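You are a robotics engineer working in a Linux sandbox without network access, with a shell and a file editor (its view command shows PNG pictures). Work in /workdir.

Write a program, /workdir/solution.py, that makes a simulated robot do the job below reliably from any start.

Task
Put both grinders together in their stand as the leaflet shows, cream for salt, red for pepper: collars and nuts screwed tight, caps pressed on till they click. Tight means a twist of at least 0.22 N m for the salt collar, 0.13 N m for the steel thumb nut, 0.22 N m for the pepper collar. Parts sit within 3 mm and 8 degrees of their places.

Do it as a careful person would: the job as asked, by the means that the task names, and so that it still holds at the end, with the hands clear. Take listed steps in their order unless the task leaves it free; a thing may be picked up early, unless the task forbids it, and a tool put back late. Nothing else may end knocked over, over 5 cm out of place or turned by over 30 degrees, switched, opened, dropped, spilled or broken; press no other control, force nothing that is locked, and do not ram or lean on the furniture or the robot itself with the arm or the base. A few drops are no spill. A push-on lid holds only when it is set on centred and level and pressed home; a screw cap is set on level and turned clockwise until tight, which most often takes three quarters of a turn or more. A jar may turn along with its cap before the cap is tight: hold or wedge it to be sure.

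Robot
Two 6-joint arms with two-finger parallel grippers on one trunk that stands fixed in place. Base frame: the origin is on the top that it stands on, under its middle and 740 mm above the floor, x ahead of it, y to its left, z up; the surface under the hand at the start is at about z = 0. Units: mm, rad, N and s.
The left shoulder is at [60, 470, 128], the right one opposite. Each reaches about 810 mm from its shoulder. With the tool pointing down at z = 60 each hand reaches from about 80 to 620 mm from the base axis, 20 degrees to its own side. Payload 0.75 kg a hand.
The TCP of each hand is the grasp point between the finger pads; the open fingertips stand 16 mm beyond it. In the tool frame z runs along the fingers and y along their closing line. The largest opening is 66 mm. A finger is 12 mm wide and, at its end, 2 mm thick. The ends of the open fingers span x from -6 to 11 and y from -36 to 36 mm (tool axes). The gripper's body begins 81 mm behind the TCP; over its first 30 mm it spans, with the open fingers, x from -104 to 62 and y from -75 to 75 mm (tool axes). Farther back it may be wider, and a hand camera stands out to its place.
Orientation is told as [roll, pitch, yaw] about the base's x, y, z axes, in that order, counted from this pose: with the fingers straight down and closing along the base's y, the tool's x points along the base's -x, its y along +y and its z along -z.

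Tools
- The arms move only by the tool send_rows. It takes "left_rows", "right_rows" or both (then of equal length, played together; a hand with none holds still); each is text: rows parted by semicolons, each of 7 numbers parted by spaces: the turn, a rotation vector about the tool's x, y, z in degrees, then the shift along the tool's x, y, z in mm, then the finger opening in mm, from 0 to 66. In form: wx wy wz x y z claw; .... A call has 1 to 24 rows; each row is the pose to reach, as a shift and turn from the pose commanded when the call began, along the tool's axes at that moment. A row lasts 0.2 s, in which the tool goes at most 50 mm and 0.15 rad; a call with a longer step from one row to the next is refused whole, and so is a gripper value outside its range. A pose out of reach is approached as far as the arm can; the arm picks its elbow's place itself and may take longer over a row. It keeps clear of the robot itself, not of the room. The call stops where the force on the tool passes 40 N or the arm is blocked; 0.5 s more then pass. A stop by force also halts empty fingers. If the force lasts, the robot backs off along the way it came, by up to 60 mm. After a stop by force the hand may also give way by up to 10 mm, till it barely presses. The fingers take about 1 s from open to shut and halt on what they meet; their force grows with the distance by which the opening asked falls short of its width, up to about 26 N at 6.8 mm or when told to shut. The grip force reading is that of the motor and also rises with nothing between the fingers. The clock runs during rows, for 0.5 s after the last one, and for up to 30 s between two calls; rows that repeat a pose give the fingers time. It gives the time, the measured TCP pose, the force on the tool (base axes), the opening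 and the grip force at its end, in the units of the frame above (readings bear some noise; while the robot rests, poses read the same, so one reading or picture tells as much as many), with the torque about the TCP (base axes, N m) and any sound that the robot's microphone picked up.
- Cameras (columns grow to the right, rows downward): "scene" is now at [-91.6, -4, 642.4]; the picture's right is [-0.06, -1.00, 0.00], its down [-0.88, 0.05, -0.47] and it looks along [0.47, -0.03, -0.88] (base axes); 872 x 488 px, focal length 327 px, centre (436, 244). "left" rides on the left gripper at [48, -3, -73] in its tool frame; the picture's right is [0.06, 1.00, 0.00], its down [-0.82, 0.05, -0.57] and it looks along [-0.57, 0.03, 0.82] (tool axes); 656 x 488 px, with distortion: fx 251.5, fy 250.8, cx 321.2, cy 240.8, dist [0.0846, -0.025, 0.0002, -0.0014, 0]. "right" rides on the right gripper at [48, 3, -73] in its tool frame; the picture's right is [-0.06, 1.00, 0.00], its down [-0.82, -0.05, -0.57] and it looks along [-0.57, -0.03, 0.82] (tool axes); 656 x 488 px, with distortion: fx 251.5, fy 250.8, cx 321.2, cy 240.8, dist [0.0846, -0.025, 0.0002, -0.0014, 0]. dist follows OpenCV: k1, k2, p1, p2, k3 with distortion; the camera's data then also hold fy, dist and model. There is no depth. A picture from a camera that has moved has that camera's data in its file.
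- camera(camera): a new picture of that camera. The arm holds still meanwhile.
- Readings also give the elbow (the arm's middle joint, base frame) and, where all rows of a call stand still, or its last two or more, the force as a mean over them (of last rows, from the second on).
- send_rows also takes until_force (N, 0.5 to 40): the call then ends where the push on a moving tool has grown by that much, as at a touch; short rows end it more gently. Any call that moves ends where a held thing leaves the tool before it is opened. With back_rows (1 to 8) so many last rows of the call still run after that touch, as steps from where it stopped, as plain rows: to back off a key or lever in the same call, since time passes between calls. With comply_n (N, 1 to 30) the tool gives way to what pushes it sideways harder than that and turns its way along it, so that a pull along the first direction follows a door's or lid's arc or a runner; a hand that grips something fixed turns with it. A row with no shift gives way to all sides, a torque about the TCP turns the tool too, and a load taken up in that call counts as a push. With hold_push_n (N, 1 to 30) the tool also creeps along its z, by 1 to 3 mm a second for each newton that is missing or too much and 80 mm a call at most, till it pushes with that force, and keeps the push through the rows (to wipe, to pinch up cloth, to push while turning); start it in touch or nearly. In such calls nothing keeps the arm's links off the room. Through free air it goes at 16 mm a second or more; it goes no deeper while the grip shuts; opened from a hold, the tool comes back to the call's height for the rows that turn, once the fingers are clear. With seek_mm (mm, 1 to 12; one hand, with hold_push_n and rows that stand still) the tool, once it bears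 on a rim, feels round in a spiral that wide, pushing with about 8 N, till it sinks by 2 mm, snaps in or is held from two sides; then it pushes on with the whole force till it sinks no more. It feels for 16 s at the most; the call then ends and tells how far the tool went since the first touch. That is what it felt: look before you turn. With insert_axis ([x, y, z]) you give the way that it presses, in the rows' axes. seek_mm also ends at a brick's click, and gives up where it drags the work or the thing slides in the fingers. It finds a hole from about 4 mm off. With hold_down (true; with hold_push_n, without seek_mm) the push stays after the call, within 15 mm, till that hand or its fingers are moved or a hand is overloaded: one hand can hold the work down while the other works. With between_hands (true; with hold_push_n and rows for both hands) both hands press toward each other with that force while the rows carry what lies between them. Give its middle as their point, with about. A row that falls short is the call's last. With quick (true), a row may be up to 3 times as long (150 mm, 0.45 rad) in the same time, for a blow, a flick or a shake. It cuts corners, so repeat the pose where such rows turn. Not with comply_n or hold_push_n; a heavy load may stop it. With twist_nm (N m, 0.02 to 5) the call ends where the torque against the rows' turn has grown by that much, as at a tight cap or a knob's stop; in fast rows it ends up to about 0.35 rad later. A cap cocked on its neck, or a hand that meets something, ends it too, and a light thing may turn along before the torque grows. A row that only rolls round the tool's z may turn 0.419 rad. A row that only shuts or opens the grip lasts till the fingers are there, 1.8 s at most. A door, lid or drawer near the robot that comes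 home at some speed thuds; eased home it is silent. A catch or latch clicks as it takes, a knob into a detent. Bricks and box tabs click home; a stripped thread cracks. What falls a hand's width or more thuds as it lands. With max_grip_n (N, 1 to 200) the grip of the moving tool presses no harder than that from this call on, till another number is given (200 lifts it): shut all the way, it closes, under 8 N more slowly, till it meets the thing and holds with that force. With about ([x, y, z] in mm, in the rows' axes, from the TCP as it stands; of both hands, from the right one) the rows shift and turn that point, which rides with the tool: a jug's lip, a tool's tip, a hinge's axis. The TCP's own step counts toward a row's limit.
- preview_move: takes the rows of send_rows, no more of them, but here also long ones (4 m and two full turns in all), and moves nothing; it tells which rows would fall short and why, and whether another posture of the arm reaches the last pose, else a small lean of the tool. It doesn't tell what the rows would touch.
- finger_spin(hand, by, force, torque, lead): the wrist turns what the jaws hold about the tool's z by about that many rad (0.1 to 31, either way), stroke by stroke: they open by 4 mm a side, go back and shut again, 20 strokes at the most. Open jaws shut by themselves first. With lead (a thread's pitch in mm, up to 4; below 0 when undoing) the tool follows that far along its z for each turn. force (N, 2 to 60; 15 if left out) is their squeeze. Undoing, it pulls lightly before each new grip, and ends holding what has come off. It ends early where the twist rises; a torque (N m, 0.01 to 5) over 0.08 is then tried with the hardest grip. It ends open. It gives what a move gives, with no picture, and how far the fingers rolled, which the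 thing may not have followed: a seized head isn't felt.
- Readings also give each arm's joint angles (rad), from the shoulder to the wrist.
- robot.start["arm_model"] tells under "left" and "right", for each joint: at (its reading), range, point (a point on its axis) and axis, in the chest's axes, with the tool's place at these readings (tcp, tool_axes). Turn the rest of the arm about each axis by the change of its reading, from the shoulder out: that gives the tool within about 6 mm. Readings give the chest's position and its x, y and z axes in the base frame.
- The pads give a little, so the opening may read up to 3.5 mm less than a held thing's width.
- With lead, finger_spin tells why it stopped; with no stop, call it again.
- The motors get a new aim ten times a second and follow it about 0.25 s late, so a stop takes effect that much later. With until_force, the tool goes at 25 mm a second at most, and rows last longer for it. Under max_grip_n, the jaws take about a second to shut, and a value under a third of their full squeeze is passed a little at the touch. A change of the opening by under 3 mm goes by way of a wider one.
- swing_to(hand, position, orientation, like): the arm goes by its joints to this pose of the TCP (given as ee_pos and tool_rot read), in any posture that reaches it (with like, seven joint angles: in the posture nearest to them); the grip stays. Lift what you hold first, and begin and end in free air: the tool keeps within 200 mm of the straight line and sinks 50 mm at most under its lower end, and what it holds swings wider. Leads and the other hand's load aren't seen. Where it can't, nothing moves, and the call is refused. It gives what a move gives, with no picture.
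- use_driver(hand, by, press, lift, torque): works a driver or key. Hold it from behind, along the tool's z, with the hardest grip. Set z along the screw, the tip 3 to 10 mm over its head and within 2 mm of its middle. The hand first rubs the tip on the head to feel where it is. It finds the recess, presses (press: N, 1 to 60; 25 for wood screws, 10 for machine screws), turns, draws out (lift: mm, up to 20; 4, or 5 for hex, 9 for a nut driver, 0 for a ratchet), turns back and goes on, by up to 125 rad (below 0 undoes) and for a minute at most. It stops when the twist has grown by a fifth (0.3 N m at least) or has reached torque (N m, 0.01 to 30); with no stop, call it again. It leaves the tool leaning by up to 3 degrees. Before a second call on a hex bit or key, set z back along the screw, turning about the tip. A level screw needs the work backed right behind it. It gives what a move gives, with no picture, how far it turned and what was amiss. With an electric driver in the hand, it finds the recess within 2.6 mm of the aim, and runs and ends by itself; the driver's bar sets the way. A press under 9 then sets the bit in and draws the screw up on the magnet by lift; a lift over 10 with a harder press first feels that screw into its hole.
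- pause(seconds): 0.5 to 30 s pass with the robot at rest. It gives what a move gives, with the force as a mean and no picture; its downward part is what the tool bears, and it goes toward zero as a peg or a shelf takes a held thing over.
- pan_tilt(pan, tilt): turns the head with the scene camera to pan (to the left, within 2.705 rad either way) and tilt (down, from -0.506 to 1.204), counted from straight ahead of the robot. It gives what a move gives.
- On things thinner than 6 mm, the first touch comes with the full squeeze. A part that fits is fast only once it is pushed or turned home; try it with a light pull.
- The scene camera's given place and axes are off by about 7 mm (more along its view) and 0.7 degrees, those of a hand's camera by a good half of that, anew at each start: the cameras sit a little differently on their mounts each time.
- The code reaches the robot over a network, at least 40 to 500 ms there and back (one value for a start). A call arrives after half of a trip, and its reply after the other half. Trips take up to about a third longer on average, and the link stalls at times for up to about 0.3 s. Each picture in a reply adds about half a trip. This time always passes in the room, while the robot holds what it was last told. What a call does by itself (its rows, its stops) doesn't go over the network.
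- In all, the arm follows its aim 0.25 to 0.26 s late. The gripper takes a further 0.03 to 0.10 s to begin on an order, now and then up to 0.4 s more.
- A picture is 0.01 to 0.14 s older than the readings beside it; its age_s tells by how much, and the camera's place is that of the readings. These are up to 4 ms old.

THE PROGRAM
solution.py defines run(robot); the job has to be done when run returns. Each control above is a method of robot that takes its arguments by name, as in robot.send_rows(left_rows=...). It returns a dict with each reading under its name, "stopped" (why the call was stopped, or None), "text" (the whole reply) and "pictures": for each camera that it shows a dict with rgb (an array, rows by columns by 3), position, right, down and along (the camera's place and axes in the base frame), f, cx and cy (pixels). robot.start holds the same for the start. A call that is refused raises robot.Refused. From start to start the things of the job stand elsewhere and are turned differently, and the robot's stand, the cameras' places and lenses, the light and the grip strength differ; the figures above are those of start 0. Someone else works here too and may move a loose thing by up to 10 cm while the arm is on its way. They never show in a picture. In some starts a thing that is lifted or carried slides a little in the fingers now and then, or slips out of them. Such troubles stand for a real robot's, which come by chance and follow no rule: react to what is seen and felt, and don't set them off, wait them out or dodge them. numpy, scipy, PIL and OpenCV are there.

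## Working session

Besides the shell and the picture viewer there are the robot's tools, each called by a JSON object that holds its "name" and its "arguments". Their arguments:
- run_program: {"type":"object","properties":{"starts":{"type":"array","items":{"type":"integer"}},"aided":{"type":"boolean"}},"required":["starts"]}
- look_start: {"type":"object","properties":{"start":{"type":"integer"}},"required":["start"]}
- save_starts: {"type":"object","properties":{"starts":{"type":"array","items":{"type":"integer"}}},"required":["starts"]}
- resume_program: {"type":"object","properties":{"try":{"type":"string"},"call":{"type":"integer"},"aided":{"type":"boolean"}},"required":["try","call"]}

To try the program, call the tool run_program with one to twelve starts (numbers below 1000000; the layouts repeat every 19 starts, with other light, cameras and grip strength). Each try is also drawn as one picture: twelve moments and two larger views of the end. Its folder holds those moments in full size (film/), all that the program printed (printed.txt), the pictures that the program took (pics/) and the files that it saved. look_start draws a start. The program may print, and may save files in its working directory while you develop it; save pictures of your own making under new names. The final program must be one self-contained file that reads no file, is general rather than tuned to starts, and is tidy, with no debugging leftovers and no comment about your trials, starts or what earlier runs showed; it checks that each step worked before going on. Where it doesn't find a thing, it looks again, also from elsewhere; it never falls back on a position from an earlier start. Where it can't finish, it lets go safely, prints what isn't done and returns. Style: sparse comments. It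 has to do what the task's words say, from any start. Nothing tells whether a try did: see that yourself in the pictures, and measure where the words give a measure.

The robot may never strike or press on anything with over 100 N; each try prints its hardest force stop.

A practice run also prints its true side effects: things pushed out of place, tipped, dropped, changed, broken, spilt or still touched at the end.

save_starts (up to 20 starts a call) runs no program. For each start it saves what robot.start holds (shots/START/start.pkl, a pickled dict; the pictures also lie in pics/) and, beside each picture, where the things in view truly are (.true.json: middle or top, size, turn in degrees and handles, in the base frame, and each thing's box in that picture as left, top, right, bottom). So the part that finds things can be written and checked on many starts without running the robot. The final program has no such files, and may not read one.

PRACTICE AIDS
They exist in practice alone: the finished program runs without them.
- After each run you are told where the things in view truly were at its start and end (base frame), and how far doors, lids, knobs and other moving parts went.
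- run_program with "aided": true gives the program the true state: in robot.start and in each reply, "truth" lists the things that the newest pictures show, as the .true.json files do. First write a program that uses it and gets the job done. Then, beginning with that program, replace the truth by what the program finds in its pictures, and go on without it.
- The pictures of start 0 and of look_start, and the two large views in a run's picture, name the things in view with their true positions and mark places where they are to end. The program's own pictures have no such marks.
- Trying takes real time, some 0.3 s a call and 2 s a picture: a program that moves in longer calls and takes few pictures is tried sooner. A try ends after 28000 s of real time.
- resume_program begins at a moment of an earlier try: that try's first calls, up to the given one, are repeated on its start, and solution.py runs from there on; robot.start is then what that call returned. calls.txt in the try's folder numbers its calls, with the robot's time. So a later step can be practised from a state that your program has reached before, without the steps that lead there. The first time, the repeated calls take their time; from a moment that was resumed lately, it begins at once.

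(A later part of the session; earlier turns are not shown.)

```bash
cd /workdir; cat src/b_arm.py
```

```text
class Failed(Exception):
    """A step could not be done."""


def upright(position, yaw=0.):
    return pose(position, turn(Z * yaw) @ DOWN)


def yaw_of(T):
    return float(np.arctan2(-T[1, 0], -T[0, 0]))


class Arm:
    """One arm, moved in true coordinates."""

    JOINTS = [0, 1, 3, 4, 5, 6]
    PLAY = np.array([2, 9, 5, 1.5, 2, 2]) * 1e-3    # a joint trails its command by this much
    SLACK = np.array([3, 4, 1, .7, .7, 5]) * 1e-3     # least move worth turning a joint round for
    GIVE = np.array([2.5, 2.5, 2.5, 10, 10, 0]) * 1e-3   # rad per N m
    # Spread of the errors: joint zeros, bending, tool shift and turn, base shift.
    DOUBT = np.r_[.015, [.03] * 5, .003, .003, .02, .02, [.7] * 3, [.005] * 3, [1.5] * 3]

    def __init__(self, robot, name):
        self.robot, self.name, self.side = robot, name, 1 if name == 'left' else -1
        model, chest = robot.start['arm_model'][name], np.array(robot.start['chest position'])
        self.zero = np.array(model['at'])[self.JOINTS]
        self.limits = np.array(model['range'])[self.JOINTS]
        self.axes = np.array([axis / norm(axis) for axis in np.array(model['axis'])[self.JOINTS]])
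        self.points = np.array(model['point'])[self.JOINTS] + chest
        self.shoulder = self.points[1]
        self.rest = pose(model['tcp'] + chest, Rotation.from_matrix(np.array(model['tool_axes']).T).as_matrix())
        self.given_mount = self.mount = pose(MOUNTS[name][0], Rotation.from_matrix(MOUNTS[name][1]).as_matrix())
        self.error = np.zeros(len(self.DOUBT))
        self.bias = np.zeros(6)
        self.adrift = True
        self.way = np.ones(6)
        self.opening = 66.
        self.held, self.span = None, 0.
        self.clicked = False
        self.read(robot.start)
        self.command = self.q.copy()

    def chain(self, q):
        """Joint axes, points on them and the tool's pose at these joint angles."""
        T, axes, points = np.eye(4), [], []
        for axis, point, angle in zip(self.axes, self.points, q - self.zero):
            axes.append(T[:3, :3] @ axis)
            points.append(apply(T, point))
            R = turn(axis * angle)
            T = T @ pose(point - R @ point, R)
        return np.array(axes), np.array(points), T @ self.rest

    def jacobian(self, q, at):
        axes, points, _ = self.chain(q)
        return np.r_[np.cross(axes, at - points).T, axes.T]

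    def moments(self, q):
        """Rough moment of the arm's weight about each joint, in N m."""
        axes, points, T = self.chain(q)
        masses = np.array([(points[1] + points[2]) / 2, (points[2] + points[4]) / 2, .55 * points[4] + .45 * T[:3, 3]])
        weights = np.array([[0, 0, 0], [8, 7, 9], [0, 7, 9], [0, 0, 9], [0, 0, 9], [0, 0, 0]]) * 1e-3
        return (np.cross(masses - points[:, None], -Z) * axes[:, None] * weights[..., None]).sum((1, 2))

    def true(self, q):
        """Where the tool truly is when the joints read q."""
        e = self.error
        T = self.chain(q + e[:6] + np.r_[0, e[6:10], 0] * self.moments(q))[2]
        return shifted(T @ pose(e[10:13], turn(e[13:16])), e[16:])

    def joints(self, reading):
        q = self.angles.copy()
        for _ in range(3):
            T = self.chain(q)[2]
            q += np.linalg.solve(self.jacobian(q, T[:3, 3]), gap(reading, T))
        return q

    def solve(self, goal, q, free=np.ones(6, bool), rounds=2):
        """Joint readings for this tool pose; with joints kept still, it leans about the fingertips or the held part's foot."""
        q, weights = q.copy(), np.array([1, 1, 1, 10, 10, 10])
        tips = pose((2, 0, TIP) if self.held is None else self.held.at)
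        for _ in range(rounds):
            T = self.true(q) @ tips
            J = self.jacobian(q, T[:3, 3])[:, free]
            q[free] += np.clip(np.linalg.lstsq(J * weights[:, None], gap(goal @ tips, T) * weights, rcond=None)[0], -.5, .5)
        return q

    def read(self, reply):
        self.angles = np.array(reply[self.name + '_joint angles'])[self.JOINTS]
        R = Rotation.from_euler('xyz', reply[self.name + '_tool_rot']).as_matrix() @ DOWN
        self.q = self.joints(pose(reply[self.name + '_ee_pos'], R))
        self.width = reply[self.name + '_grip_width']
        self.force = np.array(reply[self.name + '_ft_force'])
        self.twist = -R[:, 2] @ reply[self.name + '_torque']
        self.torque = np.array(reply[self.name + '_torque'])  # D
        self.stopped = reply.get('stopped') or ''
        self.clicked |= bool(re.search('heard:.*(snap|click)', reply.get('text', '')))

    def call(self, control, **arguments):
        try:
            self.read(control(**arguments))
        except self.robot.Refused as why:
            self.adrift = True
            raise Failed(f'a move of the {self.name} arm was refused: {why}')

    @property
    def T(self):
        return self.true(self.q)

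    @property
    def lost(self):
        """Whether the held part has left the fingers."""
        return self.held is not None and self.width < self.span - 4

    def look(self):
        view = View(self.robot.camera(camera=self.name)['pictures'][self.name])
        self.q = view.q = self.joints(view.given @ inverse(self.given_mount))
        view.arm = self
        view.mask_fingers(self.mount, self.width)
        view.T = self.T @ self.mount
        return view

    def lag(self, q, way):
        return self.GIVE * self.moments(q) * [0, 1, 1, 1, 0, 0] - self.PLAY * way + self.bias

    def send(self, commands, **options):
        """Plays joint commands as rows; tells whether they ran to their end."""
        for first in range(0, len(commands), 24):
            origin, rows = inverse(self.chain(self.command)[2]), []
            for self.command in commands[first:first + 24]:
                step = origin @ self.chain(self.command)[2]
                rows.append(' '.join(f'{v:.4f}' for v in (*np.degrees(turn_of(step[:3, :3])), *step[:3, 3], self.opening)))
            if not self.play(rows, **options):
                return False
        return True

    def play(self, rows, **options):
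        self.call(self.robot.send_rows, **{self.name + '_rows': '; '.join(rows)}, **options)
        stopped = self.stopped
        trace(self, 'send', len(rows), stopped)  # D
        if stopped: note('STOP', stopped[:90], 'F', self.force, 'T', self.torque * 100)  # D
        if self.lost:
            self.adrift = True
            raise Failed(f'the {self.held.kind} slipped out of the fingers')
        if stopped:
            self.relax()
            self.stopped = stopped
            if not options:
                raise Failed(f'the {self.name} arm was stopped')
        return not stopped

    def go(self, *goals, step=34., free=None, **options):
        """Moves along straight lines through these poses, leading each joint by its play."""
        T, q, path = self.T, self.q, []
        for goal in goals:
            way = gap(goal, T)
            n = int(np.ceil(max(norm(way[:3]) / step, norm(way[3:]) / .115, 1e-6)))
            shares = list(np.arange(1, n + 1) / n)
            moving = np.ones(6, bool) if free is None else np.isin(np.arange(6), free)
            if goal is goals[-1]:
                if norm(way[:3]) > 8 * n:
                    shares[-1:] = 1 - .4 / n, 1 - .12 / n, 1
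                if free is None:
                    moving[:2] = abs(self.solve(goal, q) - q)[:2] > self.SLACK[:2]
            for share in shares:
                q = self.solve(moved(T, share * way), q, moving)
                path.append(q)
            T = goal
        before = stands = self.q
        command, commands = self.command, []
        rest = np.clip(self.q - self.command - self.lag(self.q, self.way), -.008, .008)
        for q in path:
            onward = (q - stands) * self.way > 0
            turns = abs(q - stands) > np.where(onward, 3e-4, self.SLACK)
            rest *= np.where(turns, onward * np.exp(-abs(q - stands) / .15), 1)
            self.way = np.where(turns, np.sign(q - stands), self.way)
            stands = np.where(turns, q, stands)
            last, command = command, np.where(turns, q - self.lag(q, self.way) - rest, command)
            jump = gap(self.chain(command)[2], self.chain(last)[2])
            commands += list(np.linspace(last, command, 2 + int(max(norm(jump[:3]) / 46, norm(jump[3:]) / .14)))[1:])
        arrived = self.send(commands, **options)
        note('  go', gap(self.T, goals[-1]) * [1, 1, 1, 57, 57, 57], 'dq', (self.q - stands) * 1e3, 'F', self.force, len(commands))  # D
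        if arrived and abs(self.q - stands).max() > .02 and norm(self.force) < 6:
            # The robot has cut a row short, so its command is no longer known.
            note('ADRIFT', (self.q - stands) * 1e3, _S['last']['text'][:300].replace('\n', ' | '))  # D
            self.relax()
        elif arrived:
            self.bias += .15 * np.clip(self.q - stands, -.008, .008) * (abs(stands - before) > .06)
        return arrived

    def swing(self, goal, lead=1, near=None):
        """Goes by the joints, to a posture near the present or the given one; this also tells the exact command again."""
        q = self.solve(goal, self.q if near is None else near, rounds=10)
        self.way = lead * np.sign(q - self.q)
        self.command, self.adrift = q - self.lag(q, self.way), False
        T = self.chain(self.command)[2]
        self.call(self.robot.swing_to, hand=self.name, position=T[:3, 3].tolist(), like=np.insert(self.command, 2, 0).tolist(),
                  orientation=Rotation.from_matrix(T[:3, :3] @ DOWN).as_euler('xyz').tolist())
        trace(self, 'swing', 0, None)  # D

    def roll(self, angle, step, **options):
        """Turns about the tool's z alone, clockwise from above; tells whether the twist stopped it."""
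        n = int(np.clip(np.ceil(abs(angle) / step), 1, 24))
        sense = np.sign(self.axes[5] @ self.rest[:3, 2]) * np.sign(angle)
        self.command, self.way[5] = self.command + np.eye(6)[5] * sense * abs(angle), sense
        self.play([f'0 0 {np.degrees(angle) * (i + 1) / n:.3f} 0 0 0 {self.opening:.1f}' for i in range(n)], **options)
        return 'torque grew' in self.stopped

    def wind(self, angle, step, needed):
        """Tightens by up to this angle, or till the twist is well over what is needed; returns the twist."""
        limit = needed + .11
        return limit if self.roll(angle, step, twist_nm=limit) else self.twist

    def bear(self, push, rounds, aside=0.):
        """Pushes down on what the tool touches."""
        for _ in range(rounds):
            lacking = np.clip(Z * push + X * aside - self.force, -14, 14)
            if norm(lacking) < 1 + .08 * push:
                break
            torques = -self.jacobian(self.q, apply(self.T, Z * TIP))[:3].T @ lacking * 1e-3
            before, self.way = self.way, np.where(abs(torques) > .7, np.sign(torques), self.way)
            step = self.GIVE * torques + .7 * self.PLAY * (self.way - before)
            self.send([self.command + share * step for share in (.5, 1)])
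            note('  bear', self.force, 'for', push, apply(self.T, Z * TIP))  # D

    def back_off(self, distance):
        self.go(shifted(self.T, -distance * self.T[:3, 2]))

    def relax(self):
        """Takes the load off and learns the command again."""
        self.swing(self.T, 0)

    def take(self, part):
        self.held, self.span = part.carried(inverse(self.T)), self.width

    def grip(self, opening):
        self.opening = float(np.clip(opening, 0, 66))
        self.send([self.command])

    def loosen(self, room):
        """Lets go of the held part, leaving the fingers free on both sides."""
        self.relax()
        if not self.opening:
            self.held, shut = None, self.width
            self.grip(shut + room)
            if self.width < self.opening - 2.5:
                note('wedged', self.width, self.opening)  # D
                self.grip((shut + self.width) / 2)
                self.back_off(6)
                self.grip(shut + room)

    def home(self, level):
        return np.array([190, 240 * self.side, level])

    def tucked(self, goal):
        """Whether the elbow stays near the robot at this pose; the room beside it is not in view."""
        elbow = self.chain(self.solve(goal, self.q, rounds=8))[1][2]
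        return self.side * (elbow - self.shoulder)[1] < 140

    def bearing(self, point):
        """Direction from the shoulder to the point, as a yaw."""
        x, y, _ = point - self.shoulder
        return float(np.arctan2(y, x))

    def reaches(self, *goals):
        if not all(map(self.tucked, goals)):
            return False
        origin, rows, q = inverse(self.chain(self.command)[2]), [], self.q
        for goal in goals:
            q = self.solve(goal, q, rounds=8)
            if norm(gap(goal, self.true(q))[:3]) > 1 or (q < self.limits[:, 0] + .03).any() or (q > self.limits[:, 1] - .03).any():
                return False
            step = origin @ self.chain(q)[2]
            rows.append(' '.join(f'{v:.3f}' for v in (*np.degrees(turn_of(step[:3, :3])), *step[:3, 3], self.opening)))
        text = self.robot.preview_move(**{self.name + '_rows': '; '.join(rows)})['text']
        if 'fall short' in text: note('preview', goals[-1][:3, 3], yaw_of(goals[-1]), text[28:200])  # D
        return 'fall short' not in text


def calibrate(arms, views, marks):
    """Fits the arms' errors and the landmarks' places to the views; returns each sighting's arm, mark and miss."""
    n = len(Arm.DOUBT)
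    first = np.array([mark.at[:2] for mark in marks]).ravel()
    prior = 1 / np.r_[np.tile(Arm.DOUBT, len(arms)), [12.] * len(first)] ** 2
    for reach, depth in ((36, 14), (8, 3), (3, 1.5), (2, 1)):
        sightings = []
        for view in views:
            for i, mark in enumerate(marks):
                middle = mark.point(mark.height / 2)
                if norm(middle - view.eye) < 340 and view.shows(view.project(middle)):
                    seen, score, information = sight([view], mark, reach, depth, [m for m in marks if m is not mark])
                    if score > .4:
                        R, ray = view.T[:3, :3], (middle - view.eye) / norm(middle - view.eye)
                        spread = np.linalg.inv(information + 1e-3 * np.eye(3)) + .04 * np.eye(3) + 2 * np.outer(ray, ray)
                        sightings.append((view, i, apply(inverse(view.T), seen.point(mark.height / 2)), R.T @ np.linalg.inv(spread) @ R))
        for scale in (100, 30, 10, 5, 3, 3)[0 if depth > 3 else 2:]:
            state = np.r_[np.concatenate([arm.error for arm in arms]), np.array([mark.at[:2] for mark in marks]).ravel() - first]
            H, b, misses = np.diag(prior), -prior * state, []
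            for view, i, local, weight in sightings:
                arm, point, R = view.arm, apply(view.T, local), view.T[:3, :3]
                tool, J, k = view.T @ inverse(arm.mount), arm.jacobian(view.q, point)[:3], arms.index(arm) * n
                A = np.zeros((3, len(prior)))
                A[:, k:k + n] = np.c_[J, J[:, 1:5] * arm.moments(view.q)[1:5], tool[:3, :3],
                                      np.cross(tool[:3, :3].T, point - tool[:3, 3]).T, np.eye(3)]
                A[:2, len(arms) * n + 2 * i:][:, :2] = -np.eye(2)
                miss, W = marks[i].point(marks[i].height / 2) - point, R @ weight @ R.T
                misses.append(np.sqrt(miss @ W @ miss))
                W = W / (1 + (misses[-1] / scale) ** 2)
                H, b = H + A.T @ W @ A, b + A.T @ W @ miss
            step = np.linalg.solve(H, b)
            for k, arm in enumerate(arms):
                arm.error = arm.error + step[k * n:k * n + n]
            for mark, shift in zip(marks, step[len(arms) * n:].reshape(-1, 2)):
                mark.at[:2] += shift
            for view in views:
                view.T = view.arm.true(view.q) @ view.arm.mount
    return [(view.arm, marks[i], miss) for (view, i, _, _), miss in zip(sightings, misses)]
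```

```bash
cd /workdir; sed -n 1,420p src/c_job.py
```

```text
ORDER = ['jar', 'seal', 'collar', 'spring', 'ring', 'cone', 'head', 'washer', 'nut', 'cap']
TRAY, RIBS, PLATE, WELLS_APART = 4., 11., 12., 104.
# Height of the fingertips over a held part's foot, and the opening that then reads.
HOLD = dict(jar=44, seal=-2, collar=2.5, spring=2, ring=7, cone=6, head=14, washer=-1.3, nut=2, cap=6)
WIDTH = dict(jar=51, seal=46.4, collar=49.5, spring=10.5, ring=28.3, cone=15.2, head=49.3, washer=16, nut=19.6, cap=39.3)
# Where a part sits between the fingers, along the tool's x; screwed ones sit on the wrist's axis.
PAD = dict(collar=-.7, nut=-.7, seal=3, washer=3)
# Rings that hide their guide seem this much farther along the tool's x than they are.
AIM = dict(seal=.5, collar=.9)
# Heights over the jar's foot at which a part's foot meets its guide, is past it, rests when set on, and belongs.
ENTRY = dict(jar=16, seal=77, collar=78, spring=125, ring=87, cone=125, head=125, washer=125, nut=126, cap=121)
PAST = dict(jar=5, seal=66.5, collar=76.2, spring=90, ring=84.6, cone=98, head=85, washer=121, nut=125.3, cap=120)
SEAT = dict(jar=0, seal=62, collar=66, spring=82.5, ring=82.5, cone=92.5, head=83, washer=114, nut=118, cap=114)
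REST = dict(SEAT, seal=63, collar=72.5, washer=119, nut=123.8, cap=117)
# How far over its seat a part may be seen to sit.
LEEWAY = dict(dict.fromkeys(ORDER, 2.4), spring=7, ring=3, cone=4.5, washer=3, cap=1.5)
# The twist in N m at which a screwed part counts as tight.
TIGHTEN = dict(collar=.22, nut=.13)
STROKES = dict(collar=14, nut=28)
PUSH = 30
SWEEP = 1.45
SHOULDER, WRIST = (1,), (3, 4)
PROBES = (0, 0, 0, .8, -.8, 1.4, 0, -1.4, 0, 2, 0, -2, .8, -.8)


def proven(twists, needed):
    """Whether the noisy twists of the last strokes show that the needed one was passed."""
    return twists[-1] > needed + .07 or sum(twists[-2:]) / 2 > needed + .03


class Grinder:
    """One set of parts with the arm that builds it."""

    def __init__(self, name, colour, arm):
        self.name, self.arm, self.well = name, arm, None
        hues = dict(jar=name, seal='orange', collar=colour, head=colour, cap=colour)
        self.blank = {kind: Body(kind, hues.get(kind, 'grey')) for kind in ORDER}
        self.stack, self.loose, self.spots, self.shunned = [], {}, [], []
        self.pending = None     # the part that is set on but not yet found to sit right
        self.levels = []        # the pending part's heights as measured so far
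        self.hint = None        # where a missing part was last
        self.posture = None     # the joint angles to return to while the hand lies level

    def guides(self):
        """The parts that the next one is centred on."""
        kinds = ('collar', 'head') if len(self.stack) > 2 else ('jar',)
        return [body for body in self.stack if body.kind in kinds] or [self.well]

    def crown(self):
        """What shows best of the grinder from above."""
        return [self.well, *(body for body in self.stack if body.radius > 20)][-1]

    def parts(self):
        return [body for body in (self.well, *self.stack, self.pending) if body is not None]

    def point(self, height):
        """On the grinder's axis, this far over the jar's foot."""
        return np.r_[self.well.at[:2], PLATE + height]

    def top(self):
        return max(body.at[2] + body.height for body in self.parts()) - PLATE

    def shift(self, shift):
        for body in self.parts():
            body.at[:2] += shift[:2]

    def level(self):
        """Height of the pending part's foot over the jar's."""
        return self.pending.at[2] - PLATE

    def threaded(self):
        """Whether the pending part has been seen to go down its thread."""
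        kind = self.pending.kind
        return kind in TIGHTEN and sum(level < REST[kind] - 1.2 for level in self.levels) > 1

    def foot(self):
        """The held part's foot, counted from the jar's."""
        return apply(self.arm.T, self.arm.held.at) - self.point(0)

    def field(self):
        """Corners of this arm's half of the table."""
        return ((0, 20), (350, 440)) if self.arm.side > 0 else ((0, -440), (350, -20))


class Job:
    def __init__(self, robot):
        self.robot = robot
        self.grinders = [Grinder('salt', 'cream', Arm(robot, 'left')), Grinder('pepper', 'red', Arm(robot, 'right'))]

    def bodies(self, *but):
        return [body for g in self.grinders for body in (*g.parts(), *g.loose.values()) if body not in but]

    def other(self, g):
        return next(each for each in self.grinders if each is not g)

    def plate(self):
        """The stand's plate, whose lettering can pass for small parts."""
        return [Body('plate', 'wood', g.well.at) for g in self.grinders]

    # Finding things

    def survey(self):
        """Finds the cameras' mounts, the arms' errors, the stand and the parts."""
        for g in self.grinders:
            arm = g.arm
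            for x, y in ((200, 250), (140, 280), (240, 300)):
                arm.swing(upright((x, y * arm.side, 220)))
                arm.mount, found = find_mount(arm.look(), arm.given_mount, arm.width)
                note('mount', gap(arm.mount, arm.given_mount), found)  # D
                if found > .6:
                    break
            else:
                raise Failed(f'the {arm.name} camera does not show its fingers')
        picture = self.robot.start['pictures']['scene']
        for attempt in range(4):
            if self.overview(View(picture)) and self.tour():
                return
            for g in self.grinders:
                g.arm.go(upright((310, (280 + 20 * attempt) * g.arm.side, 250)))
            picture = self.robot.camera(camera='scene')['pictures']['scene']
        raise Failed('the stand and the parts cannot be made out')

    def overview(self, scene):
        """Rough places of the wells and the large parts."""
        wells = self.pair([search([scene], Body('well', 'wood'), (50, -200), (350, 200), [0])] * 2, .25)
        for g, well in zip(self.grinders, wells):
            g.well, g.loose = well.copy(well.at * [1, 1, 0]), {}
            large = [g.blank[kind] for kind in ('collar', 'head', 'seal', 'cap', 'ring')]
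            for _, body in identify([scene], large, *g.field(), [TRAY], wells):
                if body:
                    g.loose[body.kind] = body.copy([*body.at[:2], RIBS if body.kind == 'seal' else TRAY])
        return wells and all(len(g.loose) > 2 for g in self.grinders)

    @staticmethod
    def pair(found, least):
        """The best two finds that stand as the stand's wells do, left one first."""
        pairs = [(s + t, [a, b]) for s, a in found[0] for t, b in found[1]
                 if min(s, t) > least and abs(norm((a.at - b.at)[:2]) - WELLS_APART) < 9 and a.at[1] > b.at[1]]
        return max(pairs, key=lambda item: item[0], default=(0, []))[1]

    def tour(self):
        """Looks at trays and stand from many postures; tells whether the pictures agree."""
        views = []
        for g in self.grinders:
            arm, side = g.arm, g.arm.side
            tray, stand = np.mean([body.at for body in g.loose.values()], 0) * [1, 1, 0], g.well.at
            for at, yaw in ((tray + [40, 10 * side, 170], 0), (tray + [-80, 0, 140], 0), (tray + [-60, -10 * side, 150], -1.3),
                            (tray + [-85, -60 * side, 120], 0), (stand + [0, -40 * side, 150], -1.2),
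                            (stand + [20, -20 * side, 110], -.3), (stand + [10, 0, 190], .3), (tray + [10, -20 * side, 140], .7)):
                arm.go(upright(at, yaw * side))
                views.append(arm.look())
            arm.go(upright(tray + [0, 30 * side, 170]))
        for g in self.grinders:
            g.arm.error[:] = 0
        for view in views:
            view.T = view.arm.true(view.q) @ view.arm.mount
        sightings = calibrate([g.arm for g in self.grinders], views, self.bodies())
        for view in views: snap(view, self.bodies(), 'survey')  # D
        for g in self.grinders:
            marks = [mark for arm, mark, miss in sightings if arm is g.arm and miss < 6]
            note('calibration', len(marks), marks.count(g.well), np.array(sorted(m for a, _, m in sightings if a is g.arm))[::-4], np.degrees(g.arm.error[:6]))  # D
            if len(marks) < 12 or marks.count(g.well) < 3:
                return False
        for g in self.grinders:
            mine = [view for view in views if view.arm is g.arm and abs(view.eye[1]) > 130]
            g.loose = {body.kind: body for body in self.confirmed(mine, g.loose.values())}
            rest = [g.blank[kind] for kind in ORDER if kind not in g.loose]
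            for score, body in identify(mine, rest, *g.field(), [TRAY, RIBS], self.bodies() + self.plate()):
                if body:
                    g.loose[body.kind] = self.settled(body, TRAY)
                    note(body.kind, body.at, score)  # D
            g.spots = [body.at.copy() for body in g.loose.values() if body.radius > 12 and body.kind != 'seal']
        return True

    def confirmed(self, views, bodies):
        """Those of the bodies that the views show in their places."""
        scores = [sight(views, body, 2, others=self.bodies(body))[1] for body in bodies]
        note('confirmed', [(body.kind, round(float(score), 2)) for body, score in zip(bodies, scores)])  # D
        return [body for body, score in zip(bodies, scores) if score > .42]

    @staticmethod
    def settled(body, lowest=0):
        """The body standing upright on the nearest level that can bear it."""
        z = max(body.at[2], lowest)
        return body.copy([*body.at[:2], RIBS if z > 7.5 and HOLD[body.kind] < 0 else TRAY if z > 1.2 else 0], Z)

    def views_of(self, arm, places, level):
        """Pictures from above these places, or from as near as the arm gets."""
        views, home = [], arm.home(level)
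        for x, y in places:
            wish = np.array([np.clip(x, 90, 300), np.clip(y * arm.side, -40, 380) * arm.side, level])
            goals = (upright(wish + share * (home - wish)) for share in (0, .2, .4, .7))
            self.travel(arm, next((goal for goal in goals if arm.reaches(goal)), upright(home)))
            views.append(arm.look())
        return views

    def candidates(self, g, kind):
        """Yields places where the part may stand: as last seen, round about there, then anywhere on this side."""
        arm, blank = g.arm, g.blank[kind]
        if kind in g.loose:
            yield g.loose[kind]
            g.hint = g.loose.pop(kind).at[:2]
        areas = [(*g.field(), grid([110, 240], np.array([110, 220, 330]) * arm.side), [])]
        if g.hint is not None:
            places = g.hint + np.array([[50, 45], [-40, 45], [-40, -45], [50, -45]])
            areas.insert(0, (g.hint - 125, g.hint + 125, places, self.plate()))
        for low, high, places, barred in areas:
            views = self.views_of(arm, places, 150 if blank.radius < 12 else 190)
            others = self.confirmed(views, list(g.loose.values())) + self.bodies(*g.loose.values())
            levels = dict(seal=[TRAY, RIBS, 20, 29, 38], washer=[TRAY, RIBS]).get(kind, [TRAY])
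            found = search(views, blank, low, high, levels, others + barred)
            note('find', kind, [(round(float(s), 2), b.at) for s, b in found])  # D
            for view in views: snap(view, [b for _, b in found], 'find_' + kind)  # D
            for score, body in found[:3]:
                if score > (.22 if kind in ('jar', 'seal') else .3):
                    if kind == 'seal':
                        body, score = askew(views, body, others)
                        note('askew', body.at, body.axis, score)  # D
                    yield body if body.axis[2] < .996 or kind == 'seal' and body.at[2] > 14 else self.settled(body)

    def find_stand(self, g):
        """Searches for the stand, with what is in it, round its last place; returns how far it has moved."""
        idle = self.other(g)
        middle = np.mean([each.well.at[:2] for each in self.grinders], 0)
        crowns, views, found = [each.crown() for each in self.grinders], [], []
        self.park(g)
        for shifts in ([(-30, 50), (60, 30)], [(-70, -10), (20, -20), (110, -10)]):
            if not found:
                views += self.views_of(idle.arm, middle + np.array(shifts) * [1, idle.arm.side], 140 + max(crown.at[2] for crown in crowns))
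                found = self.pair([search(views, crown, crown.at[:2] - 125, crown.at[:2] + 125, [crown.at[2]]) for crown in crowns], .3)
                note('find stand', [b.at for b in found], 'was', [b.at for b in crowns])  # D
                for view in views: snap(view, found, 'find_stand')  # D
        shifts = [seen.at - crown.at for crown, seen in zip(crowns, found)]
        for each, shift in zip(self.grinders, shifts):
            each.shift(shift)
        self.park(idle)
        if not found:
            raise Failed('the stand cannot be found')
        return max(norm(shift[:2]) for shift in shifts)

    # Moving

    def travel(self, arm, goal):
        """Goes to the goal over whatever stands on the way."""
        if arm.adrift:
            arm.relax()
        a, b = arm.T[:3, 3], goal[:3, 3]
        room = 22 + (TIP if arm.held is None else max(TIP, arm.held.at[2]))
        low = level = room + max([15.] + [body.at[2] + body.height for g in self.grinders if g.arm is arm for body in g.loose.values()])
        for body in self.bodies():
            share = np.clip((body.at - a)[:2] @ (b - a)[:2] / max((b - a)[:2] @ (b - a)[:2], 1), 0, 1)
            if norm((a + share * (b - a) - body.at)[:2]) < body.radius + 70:
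                level = max(level, room + body.at[2] + body.height)

        def climb(T):
            """The way up to the level; close to the shoulder it leads by the tray's middle."""
            if T[2, 3] > level - 5:
                return []
            top = shifted(T, Z * (level - T[2, 3]))
            return [top] if arm.tucked(top) else [shifted(T, Z * max(low - T[2, 3], 0)), pose(arm.home(level), T[:3, :3])]

        arm.go(*climb(arm.T), *climb(goal)[::-1], goal)

    def park(self, g):
        self.travel(g.arm, upright(g.arm.home(150)))

    @staticmethod
    def aim(arm, foot, yaw=0.):
        """Tool pose that holds the part upright with its foot here."""
        R = turn(Z * yaw) @ DOWN
        R = onto(R @ arm.held.axis, Z) @ R
        return pose(foot - R @ arm.held.at, R)

    def lower(self, arm, base, heights, yaw=0., push=6, free=None):
        """Takes the held part down through these heights over the base; tells whether something bears it."""
        for height in heights:
            arm.go(self.aim(arm, base + Z * height, yaw), free=free)
            foot = apply(arm.T, arm.held.at) - base
            note('   foot', foot, 'for', height, 'F', arm.force[2])  # D
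            if arm.force[2] > push and foot[2] > height or foot[2] > height + 6:
                return True
        return False

    # Picking up

    def clearance(self, T, opening, part=None):
        """Least gap between the hand at this pose and the things round the part, or the leaflet behind them."""
        corners = FINGER[[1, 2, 7, 0, 1]] + Y * (opening / 2 + 2)
        points = np.concatenate([np.linspace(a, b, 10) for a, b in zip(corners, corners[1:])])
        points = apply(T, np.r_[points, points * [1, -1, 1], PALM])
        gaps = [np.maximum(norm((points - body.at)[:, :2], axis=1) - outer, points[:, 2] - body.at[2] - top).min()
                for body in self.bodies(part) + self.plate() for _, outer, _, top in body.tubes]
        return min(*gaps, (350 + .25 * points[:, 2] - points[:, 0]).min())

    @staticmethod
    def hold(part, yaw):
        """Height for the fingertips over the part's foot; they pass under it only beside its ribs."""
        if HOLD[part.kind] > 0:
            return HOLD[part.kind]
        if part.at[2] != RIBS:
            return -.3
        beside = abs(yaw) < .45 or part.kind == 'seal' and (abs(yaw) < .6 or abs(np.cos(yaw)) < .1)
        return HOLD[part.kind] if beside else .6

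    def grasp(self, part, R):
        """Tool pose that has the part between the fingertips."""
        slant = R[:, 0] @ part.axis
        height = self.hold(part, yaw_of(R)) + 3 + 5 * norm(np.cross(R[:, 2], part.axis))
        return pose(part.point(height) - R @ [PAD.get(part.kind, 1.5) + 9 * max(slant, 0), 0, TIP - 3], R)

    def plan(self, g, part, opening):
        """The tool's turn for the best grasp within reach, if there is one; near the shoulder the tool has to lean."""
        arm, options = g.arm, []
        bearing = arm.bearing(part.at)
        slanted = grid(bearing + arm.side * np.array([.12, .3]), [.2, .4, .55, .7])
        for yaw, lean in np.r_[grid(np.radians(np.arange(-105, 106, 15)), [0]), slanted]:
            R = onto(Z, part.axis) @ turn(Z * yaw) @ DOWN @ turn(Y * lean)
            cost = abs(yaw + .1 * arm.side) + 10 * (lean + abs(R[2, 1])) + .5 * (self.hold(part, yaw) - HOLD[part.kind])
            cost += max(8 - self.clearance(self.grasp(part, R), opening, part), 0)
            cost += sum(3 * np.exp(-norm(turn_of(R.T @ bad) / .3) ** 2) for bad in g.shunned)
            options.append((cost, len(options), R))
        for margin in (4, 1):
            for _, _, R in sorted(options):
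                T = self.grasp(part, R)
                if arm.reaches(shifted(T, Z * 25 - 45 * R[:, 2]), shifted(T, -margin * turn(Z * bearing) @ [1, 0, .7])):
                    return R

    def pick(self, g, kind):
        """Ends with the part held squarely, by way of the tray where only a slanted grasp reaches it."""
        for _ in range(3):
            self.seize(g, kind)
            if np.arccos(-g.arm.held.axis[2]) < (.1 if kind in TIGHTEN else .4):
                return
            self.set_down(g)
        raise Failed(f'the {kind} cannot be held squarely')

    def approach(self, g, kind, opening):
        """Ends with the open hand over the part; returns the part as seen from there and the tool's turn."""
        arm = g.arm
        for part in self.candidates(g, kind):
            R, looks = self.plan(g, part, opening), 0
            while R is not None and looks < 3:
                arm.opening, looks = 66, looks + 1
                # The spring's outline is true only along its axis.
                aside = -40 * R[:, 0] * (kind == 'spring')
                self.travel(arm, shifted(self.grasp(part, R), aside + R[:, 2] / R[2, 2] * (part.height - HOLD[kind] + 28)))
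                view = arm.look()
                seen, score, _ = sight([view], part, 14, .5, self.bodies(part))
                note('pick', g.name, kind, part.at, seen.at - part.at, score, 'yaw', yaw_of(R), 'lean', np.arccos(-R[2, 2]))  # D
                snap(view, [seen], 'over_' + kind)  # D
                if score < (.33 if kind in ('jar', 'spring') else .42):
                    break
                off, planned = norm((seen.at - part.at)[:2]), R
                part.at[:2] = seen.at[:2]
                if off > 2.5:
                    R = self.plan(g, part, opening)
                if R is not None and norm(R - planned) < .1:
                    g.loose[kind] = part
                    return part, R
        raise Failed(f'the {kind} cannot be found within reach')

    def seize(self, g, kind):
        arm, opening = g.arm, min(2 * g.blank[kind].radius + 13, 66)
        part, R = self.approach(g, kind, opening)
        goal = self.grasp(part, R)
        arm.opening = opening
        g.shunned.append(R)
        arm.go(*[shifted(goal, -30 * R[:, 2])] * (kind == 'spring'), shifted(goal, -7 * R[:, 2]))
        arm.go(goal)
        if gap(arm.T, goal)[2] > 1.2:
            arm.go(goal)
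        if norm(gap(goal, arm.T)[:2]) > 1.2:
            arm.go(shifted(goal, Z * gap(arm.T, goal)[2]), free=WRIST)
        miss = gap(arm.T, goal)[:3]
        if norm(miss) < 5:
            arm.grip(0)
        if not WIDTH[kind] - 1.5 < arm.width < 1.045 * WIDTH[kind] + 1:
            note('bad grip', arm.width, miss)  # D
            snap(arm.look(), [part], 'bad_' + kind)  # D
            arm.grip(opening)
            arm.back_off(35)
            raise Failed(f'the {kind} was not gripped well')
        seen, score = part, 0
        view = arm.look()
        if kind != 'spring':
            seen, score, _ = sight([view], part, 4, .5, self.bodies(part))
        arm.take(seen if score > .4 else part)
        arm.held.at[1] *= .5 * (score > .4)
        note('gripped', arm.width, 'miss', miss, 'seen', seen.at - part.at, 'in hand', arm.held.at, score)  # D
        snap(view, [arm.held.carried(arm.T)], 'grip_' + kind)  # D
        del g.loose[kind], g.shunned[-1]
        if -R[2, 2] < .99:
            arm.back_off(40)

    def set_down(self, g):
        """Stands the held part on a free place of its tray."""
        arm = g.arm

        def room(spot):
            return min(norm((body.at - spot)[:2]) - body.radius for body in self.bodies())

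        def cramped(place):
            return max(12 - self.clearance(self.aim(arm, *place), arm.width + 8), 0) + max(arm.held.radius + 12 - room(place[0]), 0)

        places = [(spot, yaw) for spot in sorted(g.spots, key=room, reverse=True) for yaw in (yaw_of(arm.T), 0, -.8, .8)]
        for spot, yaw in sorted(places, key=cramped):
            if cramped((spot, yaw)) < 10 and arm.reaches(self.aim(arm, spot + Z * 60, yaw), self.aim(arm, spot, yaw)):
                break
        else:
            raise Failed(f'there is no room to put the {arm.held.kind} down')
        height = max(apply(arm.T, arm.held.at)[2] - spot[2], 8)
        self.travel(arm, self.aim(arm, spot + Z * height, yaw))
        if any(arm.go(self.aim(arm, spot + Z * 8, yaw), until_force=16) for _ in range(2)):
            self.lower(arm, spot, np.arange(2, -14, -3), yaw, 3.5)
        part = arm.held.carried(arm.T)
        note('set down', part.at, spot, 'yaw', yaw, cramped((spot, yaw)))  # D
        g.loose[part.kind] = part.copy([*part.at[:2], TRAY], Z)
        self.release(arm)
```

```bash
cd /workdir; sed -n 420,810p src/c_job.py
```

```text
        self.release(arm)

    @staticmethod
    def release(arm):
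        """Lets go and draws the fingers off the part."""
        arm.loosen(4 if arm.width < 18 else 7)
        arm.back_off(14)

    # Putting together

    @staticmethod
    def in_hand(arm, view):
        """Notes how the held part has slid or tipped; of a small part only a clear slide can be told."""
        T = arm.T
        part, small = arm.held.carried(T), arm.held.radius < 12
        slides = grid([0], [0], np.r_[0, -6:-2:.5, 2.5:6.5:.5]) if small else grid(span(4, 1), [0], span(10, 1))
        cost = .02 * abs(slides[:, 0]) + (.02 if small else .008) * abs(slides[:, 2])
        slides, options = slides @ T[:3, :3].T, []
        for tilt in span(.48, .08) if part.kind == 'seal' else [0]:
            tipped = part.copy(axis=turn(T[:3, 1] * tilt) @ part.axis)
            scores = match([view], [tipped], slides) - cost - .2 * abs(tilt)
            options.append((scores.max(), tipped.copy(part.at + slides[scores.argmax()])))
        part = max(options, key=lambda option: option[0])[1]
        (part,), score, _ = fit([view], [part], (.6, .6, .01 if small else .5), 1e-4 if small else .02)
        arm.held = part.carried(inverse(T))
        _S['held'] = score  # D

    def inspect(self, g, reach):
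        """Measures the held part and the grinder in one picture; returns how well the grinder shows."""
        arm, guides, view = g.arm, g.guides(), g.arm.look()
        if arm.held.kind != 'spring':
            self.in_hand(arm, view)
        shift, found = locate(view, guides, reach, 0, [arm.held.carried(arm.T)] + self.bodies(*guides))
        tag = 'far' if reach > 5 else 'near'  # D
        note('inspect', tag, arm.width, 'in hand', arm.held.at, arm.held.axis, _S.get('held', 0), 'target', shift, found)  # D
        snap(view, [arm.held.carried(arm.T), *[b.copy(b.at + shift) for b in guides]], tag + '_' + arm.held.kind, self.bodies(*guides))  # D
        # Through the jar's glass the well shows poorly.
        if found > (.48 if arm.held.kind == 'jar' and reach < 5 else .35):
            g.shift(shift)
        return found

    def hangs(self, g):
        """Whether the grinder has come up with the held part, which is then on its thread."""
        arm, guides, view = g.arm, g.guides(), g.arm.look()
        shift, found = locate(view, guides, 3, 12, [arm.held.carried(arm.T)] + self.bodies(*guides))
        note('hangs', shift, found, g.foot(), arm.force)  # D
        snap(view, [arm.held.carried(arm.T), *[b.copy(b.at + shift) for b in guides]], 'hangs_' + arm.held.kind, self.bodies(*guides))  # D
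        return found > .35 and shift[2] > 5

    def hover(self, g):
        """Carries the held part to where the grinder is seen to stand."""
        arm = g.arm
        aside = np.array([20, 55 * arm.side, 0]) * (arm.held.radius > 12)
        for _ in range(3):
            self.travel(arm, self.aim(arm, g.point(max(other.top() for other in self.grinders) + 20) + aside))
            if self.inspect(g, 13) > .35:
                return arm.go(*[self.aim(arm, g.point(height)) for height in (g.top() + 19, ENTRY[arm.held.kind] + 13)])
            self.find_stand(g)
        raise Failed('the grinder is not where it seemed')

    def insert(self, g, kind):
        """Brings the held part down onto its seat, lifting and aiming anew wherever it catches."""
        arm, entry, caught, doubted, highest = g.arm, ENTRY[kind], False, False, 0
        self.hover(g)
        for probe in PROBES:
            # The shoulder alone lowers the part, which keeps the other joints from slipping sideways.
            swing = arm.jacobian(arm.q, g.point(entry))[:3, 1]

            def target(level):
                return g.point(entry) + (probe + AIM.get(kind, 0)) * arm.T[:3, 0] + swing / swing[2] * (level - entry)

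            # A collar is only eased, since the jar may already hang on it.
            if caught and kind != 'collar':
                caught = False
                arm.go(self.aim(arm, target(entry + 13)))
                if kind == 'nut' and self.hangs(g):
                    self.lower(arm, g.point(0), np.arange(entry, entry - 14, -3))
                    break
            arm.go(self.aim(arm, target(entry + 6)))
            tilt = arm.held.axis[0]
            if self.inspect(g, 3) < (.2 if kind == 'jar' else .27) and not doubted:
                doubted = True
                self.hover(g)
                continue
            if kind == 'seal' and abs(tilt - arm.held.axis[0]) > .035:
                # The side that caught has been tipped up.
                probe = .8 * np.sign(tilt - arm.held.axis[0])
            for _ in range(3):
                goal = target(g.foot()[2])
                note('   off', apply(arm.T, arm.held.at) - goal, g.foot()[2], 'probe', probe)  # D
                if norm(apply(arm.T, arm.held.at) - goal) < .7:
                    break
                arm.go(self.aim(arm, goal), free=WRIST)
            if not self.lower(arm, g.point(0), (entry - 3, entry - 7), free=SHOULDER):
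                if g.foot()[2] > REST[kind] + 9:
                    arm.go(self.aim(arm, g.point(REST[kind] + 5)), until_force=14)
                if g.foot()[2] < REST[kind] + 10 and (kind != 'washer' or g.foot()[2] > REST[kind]):
                    depth = 4 if kind == 'washer' else 12
                    self.lower(arm, g.point(0), np.arange(min(g.foot()[2] - 3, REST[kind]), REST[kind] - depth, -3))
            note('peck', kind, g.foot(), 'rest', REST[kind])  # D
            if g.foot()[2] + min(arm.held.at[2] - TIP, 0) * (kind == 'seal') < PAST[kind]:
                break
            # The nut's thread begins so little under the shaft's tip that a catch on the tip is the better gauge.
            if kind == 'nut' and arm.T[2, 3] < highest - 1.8 and g.foot()[2] < PAST[kind] + 3:
                break
            entry, caught, highest = min(g.foot()[2], ENTRY[kind]), True, max(highest, arm.T[2, 3])
        else:
            raise Failed(f'the {kind} does not go on')
        g.pending, g.levels = g.blank[kind].copy(g.point(REST[kind])), []
        if kind == 'cap' and not arm.clicked:
            arm.bear(15, 3)
        if kind == 'washer':
            # The fingers cannot open inside the head's rim, so the washer slides down the last of the shaft.
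            for _ in range(3):
                low = g.crown().point(g.crown().height)[2] + 2.3 - apply(arm.T, Z * TIP)[2]
                note('   tips', apply(arm.T, Z * TIP)[2] - PLATE)  # D
                if low < 1:
                    break
                arm.go(shifted(arm.T, Z * low), free=SHOULDER)

    def measure(self, g, view, depth):
        """Looks for the pending part within this depth of its level and notes that; tells whether it shows."""
        part, guides = g.pending, g.guides()
        others = self.bodies(*guides, part)
        shifts = grid(span(5.6, .8), span(5.6, .8), span(depth, .8))
        scores = match([view], [part], shifts, others + guides) + match([view], guides, shifts * [1, 1, 0], others + [part])
        best = shifts[np.argmax(scores - .002 * norm(shifts, axis=1))]
        seen, found, _ = fit([view], [part.copy(part.at + Z * best[2]), *guides], (3, 3, .3), others=others, start=best * [1, 1, 0])
        if found > .33:
            g.shift(seen[0].at - part.at)
        (seen,), score, _ = fit([view], seen[:1], (.4, .4, 3), .04, others=others + guides)
        note('measure', g.name, part.kind, seen.at - g.point(0), seen.axis, score, 'group', found, best, 'seat', SEAT[part.kind])  # D
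        snap(view, [seen], 'measure_' + part.kind, g.stack)  # D
        faint = part.kind in ('jar', 'spring')
        if score < (.36 if faint else .4 if part.kind in TIGHTEN else .45) or seen.at[2] - PLATE < SEAT[part.kind] - (4 if faint else 2.2):
            return False
        part.at[2] = seen.at[2]
        g.levels.append(g.level())
        return True

    def screw(self, g, kind):
        """Turns the part down its thread stroke by stroke, then tightens it; the push keeps the jar from turning."""
        arm, stiff, last, low, wedge, twists = g.arm, False, False, 0, 0, []
        for stroke in range(STROKES[kind]):
            if stroke or arm.held is None:
                arm.loosen(7 if kind == 'nut' else 11)
                arm.roll(yaw_of(arm.T) - SWEEP, .41)
                self.measure(g, arm.look(), 4)
                if stroke > 7 and not g.threaded():
                    g.loose[kind], g.pending = g.pending, None
                    self.release(arm)
                    raise Failed(f'the {kind} does not take its thread')
                low += g.level() < SEAT[kind] + .5
                last = not last and (stiff and g.level() < SEAT[kind] + 2.5 or low > 2 * (kind == 'nut'))
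                if last and kind == 'nut':
                    return self.tighten(g)
                if not self.regrip(arm, g.pending.copy(g.point(max(g.level(), SEAT[kind]))), turn(Z * SWEEP) @ DOWN, cup=last):
                    last = False
                    continue
            start = yaw_of(arm.T)
            if last:
                arm.bear(PUSH, 7, wedge)
                note('tighten at', arm.force)  # D
                twists.append(arm.wind(.6, .025, TIGHTEN[kind]))
                note('tighten', start - yaw_of(arm.T), g.foot(), 'F', arm.force, 'T', arm.torque * 100, arm.width, np.array(twists) * 100)  # D
                if proven(twists, TIGHTEN[kind]):
                    return
                # If the jar has turned along, a push aside wedges it in its well.
                wedge = -4 if wedge > 0 else 4
            else:
                near = g.level() < SEAT[kind] + 2.5
                arm.bear(11 if near and kind == 'collar' else 8, 2)
                stiff = arm.roll(start + SWEEP, .13 if near else .25, twist_nm=.08)
                note('turn', start - yaw_of(arm.T), g.foot(), 'F', arm.force, 'T', arm.torque * 100, arm.width, stiff)  # D
        raise Failed(f'the {kind} does not get tight')

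    def regrip(self, arm, part, R, cup=False):
        """Grips the screwed part again; held by its cup, the collar has the fingertips on its shoulder."""
        goal = shifted(self.grasp(part, R), Z * (22.5 if cup else 1.5 if part.kind == 'collar' else 1))
        if not cup and arm.width < WIDTH[part.kind] + 4:
            arm.grip(WIDTH[part.kind] + 9)
        for _ in range(4):
            if norm(gap(goal, arm.T)[:3]) > 1:
                arm.go(goal)
        if cup:
            arm.grip(45.5)
            arm.go(shifted(goal, -Z * 11))
            note('cup', apply(arm.T, Z * TIP) - part.at, arm.force)  # D
        arm.grip(0)
        arm.take(part)
        note('regrip', arm.width, arm.held.at)  # D
        return abs(arm.width - (40 if cup else WIDTH[part.kind])) < 2.5

    def steady(self, g):
        """Grips the collar from the side, so that the grinder cannot turn."""
        arm, bodies = g.arm, [body.copy() for body in g.stack if body.radius > 25]
        R = turn(Z * arm.bearing(g.well.at)) @ DOWN @ turn(-Y * 1.48)
        collar = g.point(SEAT['collar'] + 9)

        def before(distance, rise=0):
            return pose(collar + Z * rise - R @ [3, 0, 8 + distance], R)

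        arm.opening = 66
        self.park(g)
        g.posture = arm.q.copy()
        arm.swing(before(100, 80), near=np.r_[arm.q[:3], 0, -1, 0])
        for distance, reach in ((90, 15), (35, 8)):
            arm.go(before(distance, distance / 4))
            view = arm.look()
            shift, found = locate(view, bodies, reach, .6 * reach)
            bodies = [body.copy(body.at + shift) for body in bodies]
            collar += shift
            note('steady', shift, found, arm.q)  # D
            snap(view, bodies, 'side')  # D
            if found < .25:
                raise Failed('the grinder does not show from the side')
        for _ in range(2):
            arm.go(before(0))
        arm.grip(0)
        note('steadied', arm.width, arm.force, gap(arm.T, before(0))[:3])  # D
        if not 47 < arm.width < 54:
            raise Failed('the collar was not gripped well')

    def tighten(self, g):
        """Tightens the nut with the idle hand, leaning it to reach, while the grinder's own hand steadies it."""
        self.release(g.arm)
        self.steady(g)
        checkpoint(self, g.name + 'steady')  # D
        arm = self.other(g).arm
        lean = np.arcsin(np.clip((norm((g.well.at - arm.shoulder)[:2]) - 530) / 150, 0, .7))
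        R = turn(Z * arm.bearing(g.well.at)) @ DOWN @ turn(-Y * lean) @ turn(-Z * .3)
        bodies, twists = [g.pending.copy(g.point(SEAT['nut'])), *g.guides()], [0]
        arm.opening = WIDTH['nut'] + 14
        self.travel(arm, shifted(self.grasp(bodies[0], R), Z * 25))
        for stroke in range(12):
            view = arm.look()
            shift, found = locate(view, bodies, 4 if stroke else 9, 3 if stroke else 6)
            note('over nut', shift, found, 'lean', lean, arm.q)  # D
            snap(view, [b.copy(b.at + shift) for b in bodies], 'lean')  # D
            if found > .3:
                bodies = [body.copy(body.at + shift) for body in bodies]
            elif not stroke:
                raise Failed('the nut does not show')
            # In the middle of the pads the nut is not squeezed out when they slip.
            if self.regrip(arm, bodies[0].copy(bodies[0].at - 2.5 * R[:, 0]), R):
                arm.held = None
                twists.append(arm.wind(.65, .03, TIGHTEN['nut']))
            note('tighten', turn_of(R.T @ arm.T[:3, :3])[2], 'F', arm.force, 'T', arm.twist * 100, arm.width, np.array(twists) * 100)  # D
            arm.loosen(max(WIDTH['nut'] - arm.width, 0) + 7)
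            if proven(twists, TIGHTEN['nut']):
                return self.unhand(g)
            arm.roll(turn_of(arm.T[:3, :3].T @ R)[2], .41)
        raise Failed('the nut does not get tight')

    def unhand(self, g):
        """Takes both hands off a steadied grinder."""
        arm, idle = g.arm, self.other(g)
        self.release(idle.arm)
        idle.arm.opening = 66
        self.park(idle)
        arm.loosen(20)
        back = shifted(arm.T, -45 * arm.T[:3, 2])
        arm.go(back, shifted(back, -45 * arm.T[:3, 2] + Z * 70))
        arm.swing(upright(arm.home(170)), near=g.posture)
        g.posture = None

    def press(self, g):
        """Presses the cap home with the closed fingertips."""
        arm, top = g.arm, REST['cap'] + g.pending.height

        def above(height):
            return upright(g.point(top + height + TIP) + X * 3)

        arm.go(shifted(arm.T, Z * max(above(14)[2, 3] - arm.T[2, 3], 0)), above(14))
        self.measure(g, arm.look(), 6)
        arm.grip(0)
        arm.go(above(4))
        arm.go(above(-3))
        for push in (12, 20, 26, 31):
            arm.bear(push, 2)
            note('press', push, apply(arm.T, Z * TIP) - g.point(0), arm.force, arm.clicked)  # D
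            if arm.clicked:
                break
        arm.relax()

    def judge(self, g):
        """Looks from above what has become of the pending part; tells whether it sits in its place."""
        arm, part, kind, levels = g.arm, g.pending, g.pending.kind, []
        height = max(g.top(), REST[kind] + part.height) + 30
        lift = shifted(arm.T, Z * max(PLATE + height - arm.T[2, 3], 0))
        arm.opening = 66
        for yaw, more in ((np.clip(yaw_of(lift), -1, 1), 0), (-.7 * arm.side, 10), (.5 * arm.side, 20)):
            arm.go(*[lift] * (not more), upright(g.point(height + more), yaw))
            part.at[2], view = PLATE + SEAT[kind] + 3, arm.look()
            if self.measure(g, view, 6 if not more else 10):
                levels.append(g.level())
                if g.level() - SEAT[kind] < LEEWAY[kind]:
                    return True
        if levels:
            part.at[2] = PLATE + np.median(levels)
            if not g.threaded() and (kind not in ('collar', 'nut', 'cap') or g.level() > PAST[kind] + 1.5):
                g.loose[kind], g.pending = part, None
        elif kind == 'seal' and (cocked := askew([view], part.copy(g.point(72))))[1] > .5:
            g.loose[kind], g.pending = cocked[0], None
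        elif self.find_stand(g) > 4:
            return self.judge(g)
        elif not g.threaded():
            g.hint, g.pending = g.well.at[:2].copy(), None
        return False

    def recover(self, g, kind):
        """Frees the hand after a mishap and finds out whether the part is on the grinder."""
        arm = g.arm
        if g.posture is not None:
            self.unhand(g)
        if arm.lost:
            at, arm.held, arm.opening = apply(arm.T, arm.held.at), None, arm.span + 4
            g.hint = at[:2]
            if g.pending is None and norm((at - g.well.at)[:2]) < 15:
                g.pending, g.levels = g.blank[kind].copy(g.point(REST[kind])), []
        if g.pending is not None:
            self.release(arm)
            self.judge(g)
        elif arm.held is not None:
            self.set_down(g)

    def mount(self, g, kind):
        """Does one step of the leaflet for one grinder."""
        g.shunned, g.hint, tight = [], None, kind not in TIGHTEN
        for attempt in range(6):
            try:
                if attempt:
                    self.recover(g, kind)
                if g.pending is None:
                    tight, g.arm.clicked = kind not in TIGHTEN, False
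                    self.pick(g, kind)
                    self.insert(g, kind)
                    if kind in ('collar', 'nut', 'cap'): checkpoint(self, g.name + kind + 'down')  # D
                if not tight:
                    self.screw(g, kind)
                    tight = True
                if g.arm.held is not None:
                    self.release(g.arm)
                if kind == 'cap' and not g.arm.clicked:
                    self.press(g)
                if not self.judge(g):
                    tight, g.arm.clicked = kind not in TIGHTEN, False
                    raise Failed(f'the {kind} does not sit in its place')
                break
            except Failed as why:
                note('MISHAP', why)  # D
                trouble = why
        else:
            raise trouble
        g.stack.append(g.pending.copy(g.point(SEAT[kind])))
        g.pending = None
        self.park(g)

    def withdraw(self):
        """Puts down what is still held and takes the hands away."""
        for g in self.grinders:
            for attempt in range(3):
                try:
                    if g.posture is not None:
                        self.unhand(g)
                    elif g.arm.lost:
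                        g.arm.held = None
                    elif g.pending is not None or attempt > 1:
                        self.release(g.arm)
                    elif g.arm.held is not None:
                        self.set_down(g)
                    g.arm.opening = 66
                    self.park(g)
                    break
                except Failed as why:
                    print(f'While drawing back: {why}.')


def run(robot):
    job = Job(robot)
    try:
        job.survey()
        for kind in ORDER:
            for g in job.grinders:
                job.mount(g, kind)
    except Failed as why:
        print(f'Stopped: {why}.')
        job.withdraw()
    for g in job.grinders:
        missing = ORDER[len(g.stack):]
        print(f'The {g.name} grinder ' + (f'still lacks: {", ".join(missing)}.' if missing else 'is assembled.'))
```

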